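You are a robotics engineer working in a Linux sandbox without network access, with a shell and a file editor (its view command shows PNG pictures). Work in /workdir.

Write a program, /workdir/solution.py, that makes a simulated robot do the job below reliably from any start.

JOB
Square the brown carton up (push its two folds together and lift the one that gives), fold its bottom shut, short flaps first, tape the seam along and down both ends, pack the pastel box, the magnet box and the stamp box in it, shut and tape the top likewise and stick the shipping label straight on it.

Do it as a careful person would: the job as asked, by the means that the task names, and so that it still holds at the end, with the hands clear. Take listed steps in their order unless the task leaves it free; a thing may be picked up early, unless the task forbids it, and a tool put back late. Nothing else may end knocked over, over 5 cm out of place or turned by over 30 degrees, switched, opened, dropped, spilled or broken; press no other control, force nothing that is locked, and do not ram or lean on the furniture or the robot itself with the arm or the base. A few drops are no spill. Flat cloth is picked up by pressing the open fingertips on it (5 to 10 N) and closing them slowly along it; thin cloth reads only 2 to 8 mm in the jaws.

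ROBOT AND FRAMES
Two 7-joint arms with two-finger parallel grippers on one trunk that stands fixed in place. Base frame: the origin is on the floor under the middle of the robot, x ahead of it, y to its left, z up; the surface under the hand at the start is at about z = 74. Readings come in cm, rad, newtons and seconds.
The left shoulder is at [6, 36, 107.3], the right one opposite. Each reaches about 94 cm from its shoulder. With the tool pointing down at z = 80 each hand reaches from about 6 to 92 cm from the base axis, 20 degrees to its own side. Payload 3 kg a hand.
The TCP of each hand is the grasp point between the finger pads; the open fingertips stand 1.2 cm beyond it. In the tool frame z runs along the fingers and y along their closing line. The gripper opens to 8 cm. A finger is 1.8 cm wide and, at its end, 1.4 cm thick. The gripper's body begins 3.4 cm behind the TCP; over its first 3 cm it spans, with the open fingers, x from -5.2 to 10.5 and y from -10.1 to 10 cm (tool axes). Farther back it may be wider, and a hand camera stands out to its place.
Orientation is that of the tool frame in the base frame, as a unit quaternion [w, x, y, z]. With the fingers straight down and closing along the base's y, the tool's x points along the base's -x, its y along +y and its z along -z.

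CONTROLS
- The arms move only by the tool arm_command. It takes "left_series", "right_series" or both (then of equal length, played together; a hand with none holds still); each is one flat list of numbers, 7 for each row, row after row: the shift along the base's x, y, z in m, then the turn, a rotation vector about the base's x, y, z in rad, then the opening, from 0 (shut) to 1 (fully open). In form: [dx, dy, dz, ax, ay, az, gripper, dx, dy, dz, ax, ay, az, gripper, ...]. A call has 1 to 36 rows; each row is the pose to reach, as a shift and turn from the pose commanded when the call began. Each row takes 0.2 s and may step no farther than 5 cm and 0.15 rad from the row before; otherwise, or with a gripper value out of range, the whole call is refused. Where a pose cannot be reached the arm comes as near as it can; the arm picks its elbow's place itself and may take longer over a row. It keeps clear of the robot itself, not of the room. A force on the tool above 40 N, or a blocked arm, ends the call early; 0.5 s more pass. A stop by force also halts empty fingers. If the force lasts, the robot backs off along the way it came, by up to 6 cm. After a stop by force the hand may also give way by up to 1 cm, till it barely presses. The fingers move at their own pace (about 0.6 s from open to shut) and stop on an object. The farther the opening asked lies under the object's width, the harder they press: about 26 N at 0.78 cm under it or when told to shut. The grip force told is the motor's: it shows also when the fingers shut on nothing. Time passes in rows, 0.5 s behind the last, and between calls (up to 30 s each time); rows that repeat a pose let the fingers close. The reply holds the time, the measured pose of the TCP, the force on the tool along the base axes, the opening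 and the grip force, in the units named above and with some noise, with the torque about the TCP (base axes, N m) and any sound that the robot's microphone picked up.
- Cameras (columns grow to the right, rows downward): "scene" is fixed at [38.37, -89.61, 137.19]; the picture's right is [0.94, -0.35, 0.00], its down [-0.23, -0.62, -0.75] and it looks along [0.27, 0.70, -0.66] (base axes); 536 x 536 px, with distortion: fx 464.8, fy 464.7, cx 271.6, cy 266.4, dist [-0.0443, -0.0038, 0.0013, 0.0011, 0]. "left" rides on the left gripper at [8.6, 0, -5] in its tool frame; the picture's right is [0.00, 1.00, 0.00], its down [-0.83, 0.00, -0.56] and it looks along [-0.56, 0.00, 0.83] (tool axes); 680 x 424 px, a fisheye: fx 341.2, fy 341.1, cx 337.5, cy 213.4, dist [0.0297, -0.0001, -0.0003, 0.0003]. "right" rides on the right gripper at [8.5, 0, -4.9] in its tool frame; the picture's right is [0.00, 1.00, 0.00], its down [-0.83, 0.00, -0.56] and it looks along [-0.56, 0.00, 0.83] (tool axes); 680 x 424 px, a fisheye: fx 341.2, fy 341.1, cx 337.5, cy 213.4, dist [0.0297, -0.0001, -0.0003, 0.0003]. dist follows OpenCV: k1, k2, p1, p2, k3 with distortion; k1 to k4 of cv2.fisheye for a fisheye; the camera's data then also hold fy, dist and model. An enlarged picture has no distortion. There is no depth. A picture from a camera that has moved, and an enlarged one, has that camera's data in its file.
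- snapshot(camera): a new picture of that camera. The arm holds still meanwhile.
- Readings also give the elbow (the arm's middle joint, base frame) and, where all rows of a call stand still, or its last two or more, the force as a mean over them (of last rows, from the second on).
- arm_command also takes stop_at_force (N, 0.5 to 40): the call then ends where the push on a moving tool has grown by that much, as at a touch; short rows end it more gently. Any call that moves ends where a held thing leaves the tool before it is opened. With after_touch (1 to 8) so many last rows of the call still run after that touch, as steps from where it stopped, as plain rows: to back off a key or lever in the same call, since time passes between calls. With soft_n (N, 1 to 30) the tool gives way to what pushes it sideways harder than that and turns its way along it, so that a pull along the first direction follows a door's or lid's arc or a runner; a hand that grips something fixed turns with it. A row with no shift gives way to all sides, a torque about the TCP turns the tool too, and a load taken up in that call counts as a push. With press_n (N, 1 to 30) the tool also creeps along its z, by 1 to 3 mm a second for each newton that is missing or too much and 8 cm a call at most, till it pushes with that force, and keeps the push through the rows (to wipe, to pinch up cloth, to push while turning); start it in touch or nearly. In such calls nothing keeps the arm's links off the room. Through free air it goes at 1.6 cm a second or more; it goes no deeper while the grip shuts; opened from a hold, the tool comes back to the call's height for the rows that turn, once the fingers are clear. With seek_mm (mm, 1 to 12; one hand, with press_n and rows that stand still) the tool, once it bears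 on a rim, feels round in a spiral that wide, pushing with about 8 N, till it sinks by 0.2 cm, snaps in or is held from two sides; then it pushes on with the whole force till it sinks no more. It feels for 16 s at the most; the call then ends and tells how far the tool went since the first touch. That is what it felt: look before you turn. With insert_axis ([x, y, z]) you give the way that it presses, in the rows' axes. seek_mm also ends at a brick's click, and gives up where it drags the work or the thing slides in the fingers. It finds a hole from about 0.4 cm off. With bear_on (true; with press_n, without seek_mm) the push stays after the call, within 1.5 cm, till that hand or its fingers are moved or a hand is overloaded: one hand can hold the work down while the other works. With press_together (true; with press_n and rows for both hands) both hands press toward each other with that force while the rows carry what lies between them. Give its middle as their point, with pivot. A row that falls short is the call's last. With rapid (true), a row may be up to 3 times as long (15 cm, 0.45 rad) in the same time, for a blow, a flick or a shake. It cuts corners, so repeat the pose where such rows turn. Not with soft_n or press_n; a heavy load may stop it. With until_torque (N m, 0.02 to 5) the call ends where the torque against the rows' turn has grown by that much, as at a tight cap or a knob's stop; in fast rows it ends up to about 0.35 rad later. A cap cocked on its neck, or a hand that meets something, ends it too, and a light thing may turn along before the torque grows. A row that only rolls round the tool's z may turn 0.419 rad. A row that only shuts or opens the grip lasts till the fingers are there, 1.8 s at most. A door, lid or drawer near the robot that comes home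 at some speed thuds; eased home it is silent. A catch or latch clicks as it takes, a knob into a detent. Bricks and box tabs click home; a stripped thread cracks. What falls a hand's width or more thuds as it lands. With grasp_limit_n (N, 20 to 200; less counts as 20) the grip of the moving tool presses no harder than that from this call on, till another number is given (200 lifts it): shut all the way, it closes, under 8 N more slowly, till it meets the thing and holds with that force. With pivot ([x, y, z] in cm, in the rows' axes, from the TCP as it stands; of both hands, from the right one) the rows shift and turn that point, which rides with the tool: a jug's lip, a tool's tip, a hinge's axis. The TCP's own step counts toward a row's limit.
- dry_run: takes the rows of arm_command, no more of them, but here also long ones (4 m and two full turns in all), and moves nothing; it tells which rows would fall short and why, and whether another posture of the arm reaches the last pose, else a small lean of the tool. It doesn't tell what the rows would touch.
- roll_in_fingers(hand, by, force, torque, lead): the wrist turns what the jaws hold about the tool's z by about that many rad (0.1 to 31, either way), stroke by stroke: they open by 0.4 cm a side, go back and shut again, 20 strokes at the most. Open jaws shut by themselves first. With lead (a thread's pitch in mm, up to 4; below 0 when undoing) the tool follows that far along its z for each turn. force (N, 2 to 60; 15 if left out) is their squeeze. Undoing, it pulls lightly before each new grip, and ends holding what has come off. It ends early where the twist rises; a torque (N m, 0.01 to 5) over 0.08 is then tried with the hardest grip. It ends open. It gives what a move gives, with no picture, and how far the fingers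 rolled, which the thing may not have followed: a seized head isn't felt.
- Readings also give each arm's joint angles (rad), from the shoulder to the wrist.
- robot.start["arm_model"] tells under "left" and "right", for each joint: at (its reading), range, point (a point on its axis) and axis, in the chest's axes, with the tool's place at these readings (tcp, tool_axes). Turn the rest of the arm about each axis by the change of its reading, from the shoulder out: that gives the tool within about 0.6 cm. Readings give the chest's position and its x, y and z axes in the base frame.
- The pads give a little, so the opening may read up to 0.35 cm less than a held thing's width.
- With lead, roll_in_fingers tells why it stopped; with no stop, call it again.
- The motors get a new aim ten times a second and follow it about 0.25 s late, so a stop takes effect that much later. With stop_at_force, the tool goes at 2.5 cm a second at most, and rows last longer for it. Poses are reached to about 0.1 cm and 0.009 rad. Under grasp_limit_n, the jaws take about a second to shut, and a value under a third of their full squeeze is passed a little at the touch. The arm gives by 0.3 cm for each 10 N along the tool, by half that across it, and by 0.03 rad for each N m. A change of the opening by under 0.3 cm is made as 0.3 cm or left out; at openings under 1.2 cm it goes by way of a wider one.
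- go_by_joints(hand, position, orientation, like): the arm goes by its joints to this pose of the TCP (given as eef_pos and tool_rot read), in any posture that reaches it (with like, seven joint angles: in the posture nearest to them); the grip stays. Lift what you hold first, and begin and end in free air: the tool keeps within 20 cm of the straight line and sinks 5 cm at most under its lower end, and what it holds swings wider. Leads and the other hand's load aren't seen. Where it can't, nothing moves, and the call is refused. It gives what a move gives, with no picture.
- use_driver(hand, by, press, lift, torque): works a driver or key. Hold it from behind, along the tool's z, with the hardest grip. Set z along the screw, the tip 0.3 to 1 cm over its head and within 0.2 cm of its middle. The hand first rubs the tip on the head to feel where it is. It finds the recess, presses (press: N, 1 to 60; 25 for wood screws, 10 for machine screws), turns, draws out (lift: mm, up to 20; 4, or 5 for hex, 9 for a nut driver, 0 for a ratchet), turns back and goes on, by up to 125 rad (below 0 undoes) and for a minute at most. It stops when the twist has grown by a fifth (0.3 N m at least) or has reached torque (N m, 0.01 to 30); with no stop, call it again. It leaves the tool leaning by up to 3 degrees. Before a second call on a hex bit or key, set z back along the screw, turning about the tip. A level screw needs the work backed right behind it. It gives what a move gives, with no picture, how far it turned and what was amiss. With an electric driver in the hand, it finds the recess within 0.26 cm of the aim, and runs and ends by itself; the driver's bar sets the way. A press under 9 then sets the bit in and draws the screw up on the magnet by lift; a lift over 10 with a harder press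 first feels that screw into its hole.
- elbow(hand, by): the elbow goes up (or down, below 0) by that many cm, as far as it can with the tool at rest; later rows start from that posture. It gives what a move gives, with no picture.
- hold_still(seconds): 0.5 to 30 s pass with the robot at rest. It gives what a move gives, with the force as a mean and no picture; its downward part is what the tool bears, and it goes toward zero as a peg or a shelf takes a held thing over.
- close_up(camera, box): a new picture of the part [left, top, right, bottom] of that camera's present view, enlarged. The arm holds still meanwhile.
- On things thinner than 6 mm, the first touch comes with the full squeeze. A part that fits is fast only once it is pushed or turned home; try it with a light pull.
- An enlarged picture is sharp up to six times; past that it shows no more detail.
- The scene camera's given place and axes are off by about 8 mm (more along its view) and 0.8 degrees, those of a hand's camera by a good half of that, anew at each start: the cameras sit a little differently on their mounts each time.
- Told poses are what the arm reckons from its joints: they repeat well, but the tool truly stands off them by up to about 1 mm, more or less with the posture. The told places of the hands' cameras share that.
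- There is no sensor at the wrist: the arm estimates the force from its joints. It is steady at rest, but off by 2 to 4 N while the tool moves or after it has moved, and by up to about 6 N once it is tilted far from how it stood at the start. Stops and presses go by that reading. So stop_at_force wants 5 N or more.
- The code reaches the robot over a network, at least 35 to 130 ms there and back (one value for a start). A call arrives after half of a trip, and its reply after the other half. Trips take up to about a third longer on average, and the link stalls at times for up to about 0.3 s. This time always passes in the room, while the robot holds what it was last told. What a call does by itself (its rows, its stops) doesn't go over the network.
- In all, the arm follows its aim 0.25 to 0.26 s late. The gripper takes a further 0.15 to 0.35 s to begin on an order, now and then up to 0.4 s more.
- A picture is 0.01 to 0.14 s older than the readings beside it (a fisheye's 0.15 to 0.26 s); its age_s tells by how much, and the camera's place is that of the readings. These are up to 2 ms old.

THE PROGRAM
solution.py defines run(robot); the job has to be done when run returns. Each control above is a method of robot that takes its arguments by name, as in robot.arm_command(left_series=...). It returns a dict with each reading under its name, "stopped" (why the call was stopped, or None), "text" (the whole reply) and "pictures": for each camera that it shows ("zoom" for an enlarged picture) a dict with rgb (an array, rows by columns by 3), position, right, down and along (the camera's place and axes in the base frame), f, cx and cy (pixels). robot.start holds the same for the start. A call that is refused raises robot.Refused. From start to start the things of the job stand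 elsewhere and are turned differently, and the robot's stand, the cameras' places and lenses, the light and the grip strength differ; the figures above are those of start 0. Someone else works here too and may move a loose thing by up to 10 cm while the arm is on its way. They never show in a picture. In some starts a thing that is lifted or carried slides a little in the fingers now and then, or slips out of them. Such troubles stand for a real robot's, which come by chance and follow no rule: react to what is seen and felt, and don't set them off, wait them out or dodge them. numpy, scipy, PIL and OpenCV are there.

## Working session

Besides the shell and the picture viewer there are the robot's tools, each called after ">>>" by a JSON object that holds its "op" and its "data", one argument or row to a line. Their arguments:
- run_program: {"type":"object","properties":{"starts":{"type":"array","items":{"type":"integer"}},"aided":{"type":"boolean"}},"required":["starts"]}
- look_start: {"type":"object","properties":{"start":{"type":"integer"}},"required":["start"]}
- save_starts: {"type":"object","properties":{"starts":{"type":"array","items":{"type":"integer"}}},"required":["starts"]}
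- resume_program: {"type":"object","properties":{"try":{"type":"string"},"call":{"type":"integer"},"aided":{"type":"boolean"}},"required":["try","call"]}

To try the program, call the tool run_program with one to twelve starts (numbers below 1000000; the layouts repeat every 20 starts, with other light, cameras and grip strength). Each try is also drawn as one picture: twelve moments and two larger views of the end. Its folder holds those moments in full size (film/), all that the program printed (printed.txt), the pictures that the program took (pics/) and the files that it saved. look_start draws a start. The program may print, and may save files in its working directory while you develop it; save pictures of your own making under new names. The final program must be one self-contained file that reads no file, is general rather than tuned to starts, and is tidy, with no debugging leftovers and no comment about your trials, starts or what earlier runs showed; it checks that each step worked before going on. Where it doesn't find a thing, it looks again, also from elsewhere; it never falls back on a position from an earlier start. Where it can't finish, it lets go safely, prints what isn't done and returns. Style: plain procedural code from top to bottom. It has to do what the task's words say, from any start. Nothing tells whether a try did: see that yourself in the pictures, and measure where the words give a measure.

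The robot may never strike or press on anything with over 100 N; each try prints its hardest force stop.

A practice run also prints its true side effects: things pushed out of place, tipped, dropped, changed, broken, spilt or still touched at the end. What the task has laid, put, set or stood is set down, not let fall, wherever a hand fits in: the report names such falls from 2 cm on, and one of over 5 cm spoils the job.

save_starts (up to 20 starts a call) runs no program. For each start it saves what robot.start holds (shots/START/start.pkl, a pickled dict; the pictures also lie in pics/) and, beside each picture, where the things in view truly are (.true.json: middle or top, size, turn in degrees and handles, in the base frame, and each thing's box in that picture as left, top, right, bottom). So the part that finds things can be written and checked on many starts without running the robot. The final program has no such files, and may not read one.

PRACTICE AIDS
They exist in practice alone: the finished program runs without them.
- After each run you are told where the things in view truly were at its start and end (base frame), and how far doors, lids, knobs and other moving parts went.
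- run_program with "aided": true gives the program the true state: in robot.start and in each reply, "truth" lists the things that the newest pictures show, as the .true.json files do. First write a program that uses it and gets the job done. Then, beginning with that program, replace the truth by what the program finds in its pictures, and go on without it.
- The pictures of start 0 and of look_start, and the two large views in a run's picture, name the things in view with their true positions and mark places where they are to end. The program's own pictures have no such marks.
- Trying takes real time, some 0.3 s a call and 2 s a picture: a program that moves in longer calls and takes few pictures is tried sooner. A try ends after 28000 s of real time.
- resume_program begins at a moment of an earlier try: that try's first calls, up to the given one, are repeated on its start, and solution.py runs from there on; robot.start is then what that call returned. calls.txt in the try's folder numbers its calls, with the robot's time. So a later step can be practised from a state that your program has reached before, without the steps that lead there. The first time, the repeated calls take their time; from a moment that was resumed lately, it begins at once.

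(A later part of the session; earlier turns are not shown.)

```bash
cd /workdir; sed -n 520,570p src/f_steps.py; cat src/z_run.py; cat src/a_base.py
```

```text
        grip('left', 4)
        shift('left', -6 * aim('left')[1][:, 2])
    raise Failed('the label could not be taken')


def press_label(B, place):
    """Presses the label on with both fingertips, step by step along it."""
    x, y, _ = to_frame(B, V(*place[:2], 0))
    spots = [hold_way(B, TOP_UP, x + along, y, 0, 90, 30, 3) for along in (4.3, 1.4, -1.4, -4.3)]
    hover({'left': spots})
    for way in spots:
        go('left', raised(way, 1.2), step=3)
        go('left', raised(way, -0.2), step=0.4)
        press_to('left', 12)
        go('left', raised(way, 1.2))


def stick_label():
    B = slide_carton(labelling_burden, 0, TOP_UP, SHUT, TOP_WALLS)[0]
    take_label()
    ways = laying_ways(B)
    play(part(ways, 0, 2), 'carrying the label', step=2.5, turn=6)
    move(part(ways, 2, -3), step=0.5)
    move(part(ways, -3, -2), step=0.3)
    move(part(ways, -2), step=0.7)
    for pressed in (False, True):
        B = look_at_carton(TOP_UP, SHUT)[0]
        place = find_sheet(S['pictures'], *to_base(B, Y * LABEL_ASIDE)[:2], TOP_UP)
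        need(place is not None, 'the label is not on the carton')
        if not pressed:
            press_label(B, place)
    need(abs(wrap(place[2] - S['carton'][2], 90)) < 8, 'the label is askew')


STEPS = [survey, open_carton, stand_up, square_up, fold_bottom, tape_bottom, turn_over, open_top, pack, fold_top, tape_top, stick_label]


def let_go():
    """Sets down what the hands still hold and takes them clear of the work."""
    if S['opening']['right'] == 0 and width('right') > 1.5:
        rise('right')
        return_gun()
    shut = [h for h in HANDS if S['opening'][h] == 0]
    if shut:
        move({h: [(V(*aim(h)[0][:2], TABLE + 2),)] for h in shut}, stop_at_force=8)
        move({h: [(None, None, 7)] for h in shut})
    rise(*HANDS)


def run(robot):
    begin(robot)
    for done, step in enumerate(STEPS):
        try:
            step()
        except (Failed, robot.Refused) as trouble:
            print('Stopped: %s. Not done: %s.' % (trouble, ', '.join(s.__name__.replace('_', ' ') for s in STEPS[done:])))
            break
    else:
        print('The carton is packed, taped and labelled.')
    try:
        let_go()
    except robot.Refused as trouble:
        print('The hands could not be taken clear: %s' % trouble)
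"""Squares a flat carton up, tapes its bottom, packs three boxes, tapes its top and labels it.

Lengths are in cm and angles in degrees. A pose is (position, rotation matrix); a way point is
(position, rotation, opening), where None keeps the value before.
"""
import cv2
import numpy as np
from scipy.optimize import least_squares
from scipy.spatial.transform import Rotation

HANDS = ('left', 'right')
SIDES = (('left', 1), ('right', -1))
X, Y, Z = np.eye(3)
TABLE = 74.0
TIP = 1.2                   # fingertips beyond the TCP
S = {}                      # the robot, its last readings and commands, and what has been seen


class Failed(Exception):
    """A step that could not be done."""


class Slipped(Failed):
    """A tool has left the fingers."""


def need(ok, trouble):
    if not ok:
        raise Failed(trouble)


# ---------------------------------------------------------------- geometry

def V(*values):
    return np.array(values, float)


def sin(deg):
    return np.sin(np.radians(deg))


def cos(deg):
    return np.cos(np.radians(deg))


def unit(v):
    return v / np.linalg.norm(v, axis=-1, keepdims=True)


def turn_by(vector):
    return Rotation.from_rotvec(vector).as_matrix()


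def rot(axis, deg):
    return turn_by(axis * np.radians(deg))


def rotvec(R):
    return Rotation.from_matrix(R).as_rotvec()


def frame(z, x):
    z = unit(z)
    x = unit(x - z * (x @ z))
    return np.column_stack([x, np.cross(z, x), z])


def down(yaw):
    """Fingers straight down; at yaw 0 they close along y and the camera is on the robot's side."""
    return rot(Z, yaw) @ frame(-Z, -X)


def azimuth(v):
    return float(np.degrees(np.arctan2(v[1], v[0])))


def wrap(deg, period=360):
    return (deg + period / 2) % period - period / 2


def site(x, y, yaw):
    """A frame that lies on the table."""
    return V(x, y, TABLE), rot(Z, yaw)


def plan_of(B):
    return V(B[0][0], B[0][1], azimuth(B[1][:, 0]))


def to_base(B, points):
    return B[0] + np.asarray(points, float) @ B[1].T


def to_frame(B, points):
    return (np.asarray(points, float) - B[0]) @ B[1]


def tips_at(B, point, R, opening=None):
    """The way point that puts the fingertips at a point; point and R are given in the frame B."""
    return to_base(B, point - R[:, 2] * TIP), B[1] @ R, opening


def raised(way, by):
    return (way[0] + Z * by,) + tuple(way[1:])


# ---------------------------------------------------------------- arm model

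SHOULDER = V(6, 36, 107.3)
JOINT_LOW = V(-2.86, -1.73, -2.86, 0.1, -2.86, -0.58, -3.65)
JOINT_HIGH = V(2.86, 1.73, 2.86, 3.04, 2.86, 3.12, 2.08)
MIRROR = V(1, -1, 1)


def postures(p, R):
    """Every posture of the left arm that reaches a pose, sampled over the last joint.

    Returns the joint angles and the places of elbow and wrist, counted from the shoulder.
    """
    q7 = np.linspace(JOINT_LOW[6], JOINT_HIGH[6], 200)
    c, s = np.cos(q7)[:, None], np.sin(q7)[:, None]
    x6, y6 = c * R[:, 0] + s * R[:, 1], c * R[:, 1] - s * R[:, 0]
    wrist = p + 8.8 * x6 - 20.7 * R[:, 2] - SHOULDER
    upper, fore = np.hypot(8.25, 31.6), np.hypot(8.25, 38.4)
    with np.errstate(invalid='ignore'):
        bend = np.arccos(((wrist ** 2).sum(1) - upper ** 2 - fore ** 2) / (2 * upper * fore))
        q4 = bend + np.arctan2(8.25, 31.6) + np.arctan2(8.25, 38.4)
        c4, s4 = np.cos(q4)[:, None], np.sin(q4)[:, None]
        across, along = 8.25 * c4 - 31.6 * s4 - 8.25, 8.25 * s4 + 31.6 * c4 + 38.4
        wx, wz = (wrist * x6).sum(1), wrist @ R[:, 2]
        spread = np.arccos(along[:, 0] / np.hypot(wx, wz))
    found = []
    for k in (1, -1):
        t = np.arctan2(wx, wz) + k * spread
        z4 = np.sin(t)[:, None] * x6 + np.cos(t)[:, None] * R[:, 2]
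        x4 = (wrist - along * z4) / across
        y4 = np.cross(z4, x4)
        x3, z3 = c4 * x4 + s4 * z4, c4 * z4 - s4 * x4
        q5 = np.arctan2((y6 * x4).sum(1), (y6 * y4).sum(1))
        for m in (1, -1):
            q = [np.arctan2(-m * z3[:, 1], m * z3[:, 0]), m * np.arccos(np.clip(z3[:, 2], -1, 1)),
                 np.arctan2(-m * y4[:, 2], -m * x3[:, 2]), q4, q5, (1 - t) % (2 * np.pi) - 1, q7]
            found.append(np.column_stack(q + [8.25 * x3 + 31.6 * z3, wrist]))
    found = np.vstack(found)
    found = found[np.all((found[:, :7] > JOINT_LOW) & (found[:, :7] < JOINT_HIGH), 1)]
    return found[:, :7], found[:, 7:10], found[:, 10:]


def posture(hand, p, R):
    """The easiest posture for a pose: (strain, joint angles, elbow, wrist). Under 1 is comfortable."""
    m = MIRROR if hand == 'right' else np.ones(3)
    q, elbow, wrist = postures(p * m, R * np.outer(m, m))
    if not len(q):
        return 20 + abs(np.linalg.norm(p * m - 20.7 * R[:, 2] * m - SHOULDER) - 50), None, None, None
    n = unit(wrist)
    out, up = unit(elbow - n * (elbow * n).sum(1)[:, None]), unit(Z - n * n[:, 2:])
    swing = np.arccos(np.clip((out * up).sum(1), -1, 1))
    room = np.minimum(q - JOINT_LOW, JOINT_HIGH - q).min(1)
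    strain = (swing ** 2 + 0.11 * q[:, 4] ** 2 + 0.1 * q[:, 2] ** 2
              + (np.maximum(0, 0.3 - room) / 0.2) ** 2 + (np.maximum(0, 0.9 - q[:, 3]) / 0.2) ** 2)
    i = np.argmin(strain)
    return float(strain[i]), q[i], (SHOULDER + elbow[i]) * m, (SHOULDER + wrist[i]) * m


# ---------------------------------------------------------------- moving

def note(reply):
    S['read'].update(reply)
    return reply


def pos(hand):
    return V(*S['read'][hand + '_eef_pos'])


def ori(hand):
    return Rotation.from_quat(np.roll(S['read'][hand + '_tool_rot'], -1)).as_matrix()


def force(hand):
    return V(*S['read'][hand + '_contact_force'])


def width(hand):
    return S['read'][hand + '_gripper_width']


def aim(hand):
    """The pose last commanded."""
    return S['aim'][hand]


def settle_aim(hand, p, R, reply):
    """Books the commanded pose, which is the measured one after a stop; tells whether the hand got there."""
    off, twist = np.linalg.norm(pos(hand) - p), np.linalg.norm(rotvec(ori(hand) @ R.T))
    short = hand + ' hand out of reach' in reply['text'] and (off > 0.2 + 0.04 * np.linalg.norm(force(hand)) or twist > 0.03)
    S['aim'][hand] = (pos(hand), ori(hand)) if reply['stopped'] or short else (p, R)
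    return not reply['stopped'] and not (short and (off > 1.0 or twist > 0.1))


def rows_through(ways, step, turn):
    """Cuts the way points of one or both hands into rows, the same number for each hand."""
    rows = {h: [] for h in ways}
    last = {h: aim(h) + (S['opening'][h],) for h in ways}
    for points in zip(*ways.values()):
        goal = {h: [old if new is None else new for old, new in zip(last[h], tuple(w) + (None, None))]
                for h, w in zip(ways, points)}
        shift = {h: goal[h][0] - last[h][0] for h in ways}
        swing = {h: rotvec(goal[h][1] @ last[h][1].T) for h in ways}
        n = max(max(np.linalg.norm(shift[h]) / step, np.linalg.norm(swing[h]) / np.radians(turn)) for h in ways)
        n = max(1, int(np.ceil(n - 1e-6)))
        for h in ways:
            rows[h] += [(last[h][0] + shift[h] * k / n, turn_by(swing[h] * k / n) @ last[h][1], goal[h][2])
                        for k in range(1, n + 1)]
        last = goal
    return rows


def move(ways, step=4.0, turn=8.0, **options):
    """Leads the hands through their way points; tells whether they got to the end."""
    rows = rows_through(ways, step, turn)
    for i in range(0, len(next(iter(rows.values()))), 36):
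        series = {}
        for h in rows:
            p0, R0 = aim(h)
            series[h + '_series'] = [float(v) for p, R, opening in rows[h][i:i + 36]
                                     for v in (*(p - p0) / 100, *rotvec(R @ R0.T), np.clip(opening / 8, 0, 1))]
        reply = note(S['robot'].arm_command(**series, **options))
        arrived = True
        for h in rows:
            p, R, S['opening'][h] = rows[h][i:i + 36][-1]
            arrived &= settle_aim(h, p, R, reply)
        if not arrived:
            return False
    return True


def go(hand, *points, **options):
    return move({hand: points}, **options)


def shift(hand, by, **options):
    return go(hand, (aim(hand)[0] + by,), **options)


def grip(hand, opening):
    go(hand, (None, None, opening))


def fly(hand, way):
    """Goes through free air to a way point and arrives in the easiest posture."""
    p, R = way[:2]
    q = posture(hand, p, R)[1]
    need(q is not None, 'the %s hand cannot reach %s' % (hand, np.round(p)))
    if np.abs(q - S['read'][hand + '_joint angles']).max() > 0.7:
        try:
            reply = note(S['robot'].go_by_joints(hand=hand, position=p.tolist(), like=q.tolist(),
                                                 orientation=np.roll(Rotation.from_matrix(R).as_quat(), 1).tolist()))
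            need(settle_aim(hand, p, R, reply), 'the %s arm met something on its way' % hand)
        except S['robot'].Refused:
            pass
    need(go(hand, way), 'the %s hand did not get to %s' % (hand, np.round(p)))


def wait(seconds):
    note(S['robot'].hold_still(seconds=seconds))


def begin(robot):
    S.clear()
    S.update(robot=robot, read=dict(robot.start), mount={h: np.zeros(6) for h in HANDS},
             cast={h: np.zeros(2) for h in HANDS})
    S['aim'] = {h: (pos(h), ori(h)) for h in HANDS}
    S['opening'] = {h: min(8.0, width(h)) for h in HANDS}
```

```bash
cd /workdir; cat src/b_see.py src/c_find.py
```

```text
# ---------------------------------------------------------------- cameras

BOX_FACES = np.array([[[s * (k == 0) + a * (k == 1) + b * (k == 2), s * (k == 1) + a * (k == 2) + b * (k == 0),
                        s * (k == 2) + a * (k == 0) + b * (k == 1)] for a, b in ((-1, -1), (1, -1), (1, 1), (-1, 1))]
                      for k in range(3) for s in (-1, 1)], float)


def block(low, high):
    """The six faces of a block between two corners."""
    low, high = V(*low), V(*high)
    return (low + high) / 2 + BOX_FACES * (high - low) / 2


def drum(x, y, radius, low, high):
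    """The side and top faces of an upright cylinder."""
    a = np.arange(17) * 22.5
    rim = [np.column_stack([x + radius * cos(a), y + radius * sin(a), np.full(17, z)]) for z in (low, high)]
    i = np.arange(16)
    return np.vstack([np.stack([rim[0][i], rim[0][i + 1], rim[1][i + 1], rim[1][i]], 1),
                      rim[1][np.column_stack([i, i + 1, 14 - i, 15 - i])[:7]]])


def snap(hand):
    """A picture from a hand's camera, with the hand's pose at that moment."""
    wait(0.5)
    picture = dict(note(S['robot'].snapshot(camera=hand))['pictures'][hand])
    picture.update(hand=hand, tool=ori(hand), tcp=pos(hand), opening=width(hand))
    return picture


def camera_of(picture, mount=None):
    """The camera's place and axes, corrected for how it truly sits on its mount."""
    mount = S['mount'][picture['hand']] if mount is None else mount
    axes = np.column_stack([picture['right'], picture['down'], picture['along']])
    return picture['position'] + picture['tool'] @ mount[:3], axes @ turn_by(np.radians(mount[3:]))


def project(picture, points, camera=None):
    eye, axes = camera or camera_of(picture)
    d = (points - eye) @ axes
    r = np.hypot(d[..., 0], d[..., 1]) + 1e-9
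    t = np.minimum(np.arctan2(r, d[..., 2]), 1.6)
    k1, k2, k3, k4 = picture['dist']
    scale = t * (1 + t * t * (k1 + t * t * (k2 + t * t * (k3 + t * t * k4)))) / r
    return V(picture['cx'], picture['cy']) + V(picture['f'], picture['fy']) * d[..., :2] * scale[..., None]


def sample(picture, image, points):
    """The values of an image of the picture's size at a grid of points in the room."""
    uv = project(picture, points).astype(np.float32)
    return cv2.remap(image, uv[..., 0], uv[..., 1], cv2.INTER_LINEAR)


def silhouette(picture, faces, camera=None):
    t = np.linspace(0, 1, 6, endpoint=False)[:, None]
    rings = faces[:, :, None] * (1 - t) + np.roll(faces, -1, 1)[:, :, None] * t
    mask = np.zeros(picture['rgb'].shape[:2], np.uint8)
    for ring in project(picture, rings.reshape(len(faces), -1, 3), camera):
        cv2.fillPoly(mask, [np.round(ring * 16).astype(np.int32)], 1, shift=4)
    return mask


def free_view(picture):
    """1 where the hand's own fingers and the lens's rim do not hide the room."""
    if 'free' not in picture:
        w = picture['opening'] / 2
        parts = [block((-1.3, s * (w - 0.3), -1.5), (1.3, s * (w + 2.0), 1.6)) for s in (1, -1)]
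        parts += [block((-1.5, s * (w - 0.3), -3.8), (1.5, s * (w + 3.2), -1.0)) for s in (1, -1)]
        parts += [block((-2.3, -10.5, -4.4), (2.3, 10.5, -3.2))]
        hidden = silhouette(picture, to_base((picture['tcp'], picture['tool']), np.vstack(parts)))
        rows, cols = np.indices(hidden.shape)
        hidden[np.hypot(cols - picture['cx'], rows - picture['cy']) > 1.1 * picture['f']] = 1
        picture['free'] = (1 - hidden).astype(np.float32)
    return picture['free']


def colours(picture):
    """Log ratios red/green and green/blue without the camera's colour cast, and the green level."""
    rgb = cv2.GaussianBlur(picture['rgb'].astype(np.float32), (0, 0), 0.9) + 4
    cast = S['cast'][picture['hand']].astype(np.float32)
    return np.log(rgb[..., 0] / rgb[..., 1]) - cast[0], np.log(rgb[..., 1] / rgb[..., 2]) - cast[1], rgb[..., 1]


def evidence(picture, kind):
    """For each pixel, from -1 to 1, how much it looks like a kind of surface."""
    rg, gb, level = colours(picture)
    brown = rg - 0.55 * gb

    def all_of(*tests):
        return np.clip(np.min(tests, 0), -1, 1)

    def any_of(*tests):
        return np.max(tests, 0)

    def wood():
        return all_of((-0.042 - brown) / 0.02, (gb - 0.25) / 0.08, (0.75 - gb) / 0.1, (rg + 0.05) / 0.04)

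    def cardboard():
        return all_of((brown + 0.042) / 0.02, (gb - 0.2) / 0.08, (0.25 - brown) / 0.08)

    def tape():
        return all_of((gb - 0.65) / 0.15, (rg - 0.3) / 0.08, (0.8 - rg) / 0.1)

    def white(share):
        lit = np.percentile(level[::4, ::4], 80)
        return all_of((0.22 - np.abs(gb)) / 0.08, (0.2 - np.abs(rg)) / 0.08, (level / lit - share) / 0.1)

    kinds = {'wood': wood, 'tape': tape, 'cardboard': cardboard,
             'carton': lambda: any_of(cardboard(), tape()),
             'red': lambda: all_of((brown - 0.25) / 0.15, (rg - 0.35) / 0.1, (0.45 - np.abs(gb)) / 0.1),
             'thing': lambda: -any_of(all_of((gb - 0.22) / 0.1, (0.8 - gb) / 0.12, (rg + 0.03) / 0.08), cardboard()),
             'card': lambda: white(0.62),
             'label': lambda: white(0.72),
             'dark': lambda: all_of((0.1 - gb) / 0.1, (0.1 - rg) / 0.1, (rg + 0.35) / 0.1, (125 - level) / 20),
             'teal': lambda: all_of((-0.25 - rg) / 0.12, (0.3 - np.abs(gb)) / 0.1),
             'yellow': lambda: all_of((-0.2 - brown) / 0.06, (gb - 0.54) / 0.1, (0.27 - np.abs(rg)) / 0.05),
             'purple': lambda: all_of((-0.15 - gb) / 0.12, (rg - 0.08) / 0.08)}
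    return (kinds[kind]() * free_view(picture)).astype(np.float32)


def table_grid(step, z=TABLE):
    x, y = np.meshgrid(np.arange(15, 100, step), np.arange(-90, 45, step), indexing='ij')
    return np.stack([x, y, np.full_like(x, z)], -1)


def plan_map(pictures, kind, z, step=0.5):
    """How much of a kind of surface shows on a level plane, from 0 to 1, and that plane's grid."""
    grid = table_grid(step, z)
    seen = sum(sample(p, free_view(p), grid) for p in pictures)
    return sum(sample(p, np.maximum(evidence(p, kind), 0), grid) for p in pictures) / (seen + 0.5), grid


def learn_cast(pictures):
    """Sets each camera's colour cast from the wood of the table."""
    grid = table_grid(1.0)[20:60, 20:100]
    for hand in HANDS:
        S['cast'][hand] = np.zeros(2)
        rg, gb, red, free = np.hstack([[sample(p, im, grid).ravel() for im in
                                        colours(p)[:2] + (p['rgb'][..., 0].astype(np.float32), free_view(p))]
                                       for p in pictures if p['hand'] == hand])
        warm = (free > 0.99) & (red < 250) & (gb > 0.2) & (gb < 0.7) & (rg > 0.05) & (rg < 0.35)
        need(warm.sum() > 200, 'the table is not in view')
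        brown = rg - 0.55 * gb
        wood = warm & (brown < np.percentile(brown[warm], 15) + 0.035)
        S['cast'][hand] = V(np.median(rg[wood]) - 0.18, np.median(gb[wood]) - 0.45)


def grain_matches(pictures, step, reach):
    """Pairs of places at which two pictures show the same patch of the table's grain."""
    grid, half, maps = table_grid(step), int(2.2 / step), []
    for p in pictures:
        grey = np.log(sample(p, p['rgb'][..., 1:].astype(np.float32).mean(2), grid) + 10)
        near = np.linalg.norm(grid - p['position'], axis=-1) < 1.55 * (p['position'][2] - TABLE)
        wood = cv2.blur(sample(p, evidence(p, 'wood'), grid), (7, 7)) > 0.2
        usable = cv2.erode((wood & near).astype(np.uint8), np.ones((2 * half + 9,) * 2, np.uint8))
        maps.append((cv2.GaussianBlur(grey, (0, 0), 0.9) - cv2.GaussianBlur(grey, (0, 0), 5), usable))
    far, pairs = half + int(reach / step), []
    for i, j in zip(*np.triu_indices(len(pictures), 1)):
        for r, c in np.argwhere((maps[i][1] & maps[j][1])[far:-far:half, far:-far:half]) * half + far:
            fit = cv2.matchTemplate(maps[j][0][r - far:r + far + 1, c - far:c + far + 1],
                                    maps[i][0][r - half:r + half + 1, c - half:c + half + 1], cv2.TM_CCOEFF_NORMED)
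            a, b = np.unravel_index(np.argmax(fit), fit.shape)
            if fit[a, b] < 0.55 or not (0 < a < len(fit) - 1 and 0 < b < len(fit) - 1):
                continue
            n = fit[a - 1:a + 2, b - 1:b + 2].astype(float)
            mixed = (n[0, 0] + n[2, 2] - n[0, 2] - n[2, 0]) / 4
            bend = -np.array([[n[0, 1] + n[2, 1] - 2 * n[1, 1], mixed], [mixed, n[1, 0] + n[1, 2] - 2 * n[1, 1]]])
            if np.linalg.eigvalsh(bend)[0] > 0.008:
                peak = V(a, b) + np.linalg.solve(bend, V(n[2, 1] - n[0, 1], n[1, 2] - n[1, 0]) / 2) - (far - half)
                weight = np.linalg.cholesky(bend / (1.05 - n[1, 1])).T / step
                pairs.append((i, j, grid[r, c], grid[r, c] + V(*peak, 0) * step, weight))
    return pairs


def calibrate(pictures):
    """Finds how both cameras sit on their mounts, so that all pictures agree on the table's grain."""
    for reach in (2.5, 0.7):
        pairs = grain_matches(pictures, 0.13, reach)
        need(len(pairs) > 40, 'too little of the table is in view to check the cameras')
        first, second, here, there, weight = (np.array(column) for column in zip(*pairs))
        eyes, axes = (np.array(column) for column in zip(*[camera_of(p) for p in pictures]))
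        rays = [(k, np.einsum('ni,nij->nj', q - eyes[k], axes[k])) for k, q in ((first, here), (second, there))]

        def misfit(mounts):
            cameras = [camera_of(p, mounts.reshape(2, 6)[HANDS.index(p['hand'])]) for p in pictures]
            eye, ax = (np.array(column) for column in zip(*cameras))
            spots = []
            for k, ray in rays:
                d = np.einsum('nij,nj->ni', ax[k], ray)
                spots.append(eye[k, :2] + d[:, :2] * (TABLE - eye[k, 2:]) / d[:, 2:])
            return np.r_[np.einsum('nij,nj->ni', weight, spots[0] - spots[1]).ravel() * 3, mounts]

        mounts = least_squares(misfit, np.r_[S['mount']['left'], S['mount']['right']], loss='soft_l1').x
        mounts = least_squares(misfit, mounts, loss='cauchy').x
        S['mount'] = dict(zip(HANDS, mounts.reshape(2, 6)))


def climb(score, start, steps, rounds):
    """Pattern search for the highest score, with steps that are halved from round to round."""
    best, top = V(*start), score(V(*start))
    for size in 0.5 ** np.arange(rounds):
        moves = [k * size * step for step in np.diag(steps) if step.any() for k in (1, -1)]
        for _ in range(12):
            before = top
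            for step in moves:
                value = score(best + step)
                if value > top:
                    best, top = best + step, value
            if top == before:
                break
    return best, top


def fit_shape(views, shape, starts, steps, rounds=6):
    """Fits (x, y, yaw, further sizes) of a shape to views, which are (picture, evidence) pairs.

    Returns the fit and how well its silhouette is filled, from -1 to 1; evidence of 0 does not count.
    """
    cameras = [camera_of(picture) for picture, _ in views]

    def masks(q):
        faces = to_base(site(*q[:3]), shape(*q[3:]))
        return [silhouette(picture, faces, camera) for (picture, _), camera in zip(views, cameras)]

    def score(q):
        return sum(cv2.mean(seen, mask)[0] * cv2.countNonZero(mask) for (_, seen), mask in zip(views, masks(q)))

    starts = sorted(starts, key=lambda q: -score(V(*q)))[:3]
    best = max((climb(score, q, V(*steps), 2) for q in starts), key=lambda found: found[1])[0]
    best, top = climb(score, best, V(*steps) / 2, rounds - 1)
    area = sum(float((np.abs(seen) * mask).sum()) for (_, seen), mask in zip(views, masks(best)))
    return best, top / max(area, 300.0)


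def views_of(pictures, kind):
    return [(p, evidence(p, kind)) for p in pictures]


def strongest(seen, grid, blur):
    """Where a plan map is strongest after blurring over so many cells."""
    return grid.reshape(-1, 3)[np.argmax(cv2.GaussianBlur(seen, (0, 0), blur))]


# ---------------------------------------------------------------- finding things

BOXES = {'pastel box': ('teal', (11.0, 4.8, 2.6)), 'magnet box': ('yellow', (8.2, 5.0, 3.2)),
         'stamp box': ('purple', (6.6, 4.6, 3.6))}
FLAT = V(12.65, 18.55)      # half sizes of the flat carton: bottom to top flaps, fold to fold
HALF = V(11.36, 7.85)       # half sizes of the standing carton
FLAP = 7.5
BOTTOM_UP, TOP_UP = 17.88, 10.5     # the carton's height with the uppermost flaps shut
UPRIGHT, SPLAYED, SHUT = V(0, 0, 0, 0), V(-70, -70, -17, -17), V(90, 90, 90, 90)
LABEL = V(5.7, 3.8)         # half sizes of the label
LABEL_HEIGHT = 7.5
CARD_LEAN = 31


def slab(half, low, high):
    return block((-half[0], -half[1], low), (half[0], half[1], high))


def find_table(pictures):
    """The table top's near, right and left edge."""
    seen, grid = plan_map(pictures, 'wood', TABLE)
    solid = cv2.morphologyEx((seen > 0.4).astype(np.uint8), cv2.MORPH_OPEN, np.ones((5, 5), np.uint8))
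    _, parts, stats, _ = cv2.connectedComponentsWithStats(solid)
    top = grid[parts == 1 + np.argmax(stats[1:, cv2.CC_STAT_AREA])]
    near = np.percentile(top[:, 0], 1)
    return (near, *np.percentile(top[top[:, 0] < near + 25, 1], [0.3, 99.7]))


def on_table(pictures, kind, height):
    """The plan map of a kind of surface at a height over the table, without what lies beside the table."""
    seen, grid = plan_map(pictures, kind, TABLE + height)
    near, right, left = S['table']
    return seen * ((grid[..., 0] > near - 3) & (grid[..., 1] > right) & (grid[..., 1] < left)), grid


def find_card(pictures):
    """The middle of the instruction card's foot."""
    face = V((0, -21, 0), (0, 21, 0), (10 * sin(CARD_LEAN), 21, 10 * cos(CARD_LEAN)),
             (10 * sin(CARD_LEAN), -21, 10 * cos(CARD_LEAN)))
    starts = [(x, y, 0) for x in np.arange(S['table'][0] + 30, 96, 4) for y in np.arange(-45, 0, 7)]
    views = [(p, np.minimum(evidence(p, 'thing') * 0.4 + np.maximum(evidence(p, 'card'), 0) * 0.6, 1)) for p in pictures]
    place, fill = fit_shape(views, lambda: face[None], starts, (3, 4, 4), 5)
    return place if fill > 0.3 else None


def lying_shape(angle):
    """The carton on one long wall, its walls opened to this angle."""
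    rise = V(0, -15 * cos(angle), 15 * sin(angle) + 0.45)
    ring = V((0, -3.55, 0.15), (0, 18.55, 0.15))
    ring = np.vstack([ring, ring[::-1] + rise])
    after, end = np.roll(ring, -1, 0), X * FLAT[0]
    return np.stack([ring - end, ring + end, after + end, after - end], 1)


def find_flat(pictures):
    """The flat carton. Its x runs from the bottom to the top flaps; the slots lie toward its +y."""
    x, y, _ = strongest(*on_table(pictures, 'cardboard', 1), 14)
    starts = [(x, y, yaw) for yaw in range(-80, 100, 15)]
    place, fill = fit_shape(views_of(pictures, 'cardboard'), lambda: lying_shape(2), starts, (2, 2, 4))
    if fill < 0.6:
        return None
    along, across = np.meshgrid(np.r_[-11:-6:0.5, 6:11:0.5], np.arange(2.3, 4.7, 0.1))
    depth = []
    for s in (1, -1):
        points = to_base(site(*place), np.stack([along, s * across, np.full_like(along, 1.2)], -1))
        lines = [np.log(sample(p, p['rgb'][..., 1].astype(np.float32), points) + 5).mean(1) for p in pictures
                 if sample(p, free_view(p), points).min() > 0.9]
        depth.append(np.mean([np.median(line) - line.min() for line in lines] or [0]))
    return V(*place[:2], wrap(place[2] + 180 * np.argmax(depth)))


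def find_lying(pictures, near):
    """The lying carton near a place: (x, y, yaw, angle of its walls) and how well it fits."""
    starts = [(*near[:3], angle) for angle in (2, 30, 62)]
    return fit_shape(views_of(pictures, 'cardboard'), lying_shape, starts, (2, 2, 4, 8), 7)


def standing_shape(top, angle, *flaps):
    """The standing carton; the flaps are the long ones at +y and -y and the short ones at +x and -x."""
    wall, end = V(cos(angle), sin(angle), 0) * HALF[1], X * HALF[0]
    sides = ((wall, end, Y, top - 0.2), (-wall, end, -Y, top - 0.2),
             (end, wall, V(sin(angle), -cos(angle), 0), top - 0.6), (-end, wall, V(-sin(angle), cos(angle), 0), top - 0.6))
    faces = [V(wall + end, wall - end, -wall - end, end - wall) + Z * (top - 0.6)]
    for (middle, half, outward, height), flap in zip(sides, flaps):
        hinge, short = middle + Z * height, half - unit(half) * 0.45
        edge = hinge + FLAP * (Z * cos(flap) - outward * sin(flap))
        faces += [V(middle - half, middle + half, hinge + half, hinge - half), V(hinge - short, hinge + short, edge + short, edge - short)]
    return V(*faces)


def find_standing(pictures, near, top, flaps, angle=None):
    """The standing carton near a place: (x, y, yaw, angle of its walls, four flaps) and how well it fits."""
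    steps = (1.5, 1.5, 4, 6 * (angle is not None), 10, 10, 10, 10)
    return fit_shape(views_of(pictures, 'carton'), lambda *q: standing_shape(top, *q), [(*near[:3], angle or 90, *flaps)], steps)


def gun_shape():
    return np.vstack([block((-15.1, -2.8, 1.7), (-2.4, -0.8, 4.4)), drum(3.65, 0.85, 3.6, 5.35, 5.45)])


def find_gun(pictures):
    x, y, _ = strongest(*on_table(pictures, 'red', 5.5), 4)
    starts = [(*(V(x, y, 0) - rot(Z, yaw) @ V(3.7, 0.85, 0))[:2], yaw) for yaw in range(-180, 180, 10)]
    place, fill = fit_shape(views_of(pictures, 'red'), gun_shape, starts, (1, 1, 4))
    return place if fill > 0.5 else None


def find_box(pictures, name, near=None, floor=0.0):
    """A box's (x, y, yaw) and its length, width and height as it lies. Cardboard may hide a part of it."""
    colour, size = BOXES[name]
    x, y = strongest(*on_table(pictures, colour, 2.5), 5)[:2] if near is None else near[:2]
    views, own = [], [evidence(p, colour) for p in pictures]
    for p, coloured in zip(pictures, own):
        others = np.max([evidence(p, c) for c, _ in BOXES.values() if c != colour] + [evidence(p, 'red'), evidence(p, 'dark')], 0)
        seen = np.maximum(evidence(p, 'thing') - np.maximum(others, 0), coloured)
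        views.append((p, seen * ((seen > 0) | (evidence(p, 'cardboard') < 0))))
    starts = [(x + dx, y + dy, yaw) for yaw in range(0, 180, 20) for dx, dy in ((0, 0), (2, 0), (-2, 0), (0, 2), (0, -2))]
    shape = slab(V(*size) / 2, floor, floor + size[2])
    place, fill = fit_shape(views, lambda: shape, starts, (1, 1, 8))
    masks = [silhouette(p, to_base(site(*place), shape)) for p in pictures]
    shown = max((mask * (seen > 0)).sum() / (mask.sum() + 1) for (_, seen), mask in zip(views, masks))
    coloured = max((mask * (seen > 0)).sum() / (mask.sum() + 1) for seen, mask in zip(own, masks))
    return (place, V(*size)) if fill > 0.5 and shown > 0.55 and coloured > 0.04 else None


def shows_inside(pictures, B, name):
    """Whether a box's colour shows through the mouth of the open carton."""
    mouth = to_base(B, slab(HALF - 0.5, TOP_UP - 0.5, TOP_UP - 0.5)[4:5])
    return sum((silhouette(p, mouth) * (evidence(p, BOXES[name][0]) > 0.3)).sum()
               * (np.linalg.norm(p['position'] - to_base(B, Z * 5)) / p['f']) ** 2 for p in pictures) > 4


def seam_covered(pictures, B, top):
    """Whether the seam differs in colour or gloss from the flaps beside it all along."""
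    x, y = np.meshgrid(np.arange(-9.5, 9.6, 1.9), np.arange(-6.5, 6.6, 0.5), indexing='ij')
    points, aside = to_base(B, np.stack([x, y, np.full_like(x, top)], -1)), np.abs(y[0])
    contrast = 0
    for p in pictures:
        rg, gb, level = colours(p)
        for values in (sample(p, image, points) for image in (rg, gb, np.log(level) / 2)):
            contrast = contrast + np.abs(np.median(values[:, aside < 1.3], 1) - np.median(values[:, aside > 3.9], 1))
    return contrast.min() > 0.13


def find_sheet(pictures, x, y, height):
    """The label lying level near (x, y) at a height over the table, or None."""
    starts = [(x, y, yaw) for yaw in range(0, 180, 15)]
    sheet = slab(LABEL, height, height)[4:5]
    views = [(p, cv2.morphologyEx(evidence(p, 'label'), cv2.MORPH_CLOSE, np.ones((5, 5), np.uint8))) for p in pictures]
    place, fill = fit_shape(views, lambda: sheet, starts, (1.5, 1.5, 6))
    return place if fill > 0.6 else None


def find_label(pictures):
    """The label on its feeder; its x points from the end that stands out into the feeder."""
    dark, grid = on_table(pictures, 'dark', 6)
    x, y, _ = strongest(cv2.GaussianBlur(dark, (0, 0), 8) * on_table(pictures, 'label', LABEL_HEIGHT)[0], grid, 6)
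    place = find_sheet(pictures, x, y, LABEL_HEIGHT)
    if place is None:
        return None
    body = block((-3.3, -6, 0), (8.5, 6, LABEL_HEIGHT))
    views = views_of(pictures, 'dark')
    dark = [sum((e * silhouette(p, to_base(site(*place[:2], place[2] + k), body))).sum() for p, e in views) for k in (0, 180)]
    return V(*place[:2], wrap(place[2] + 180 * np.argmax(dark)))
```

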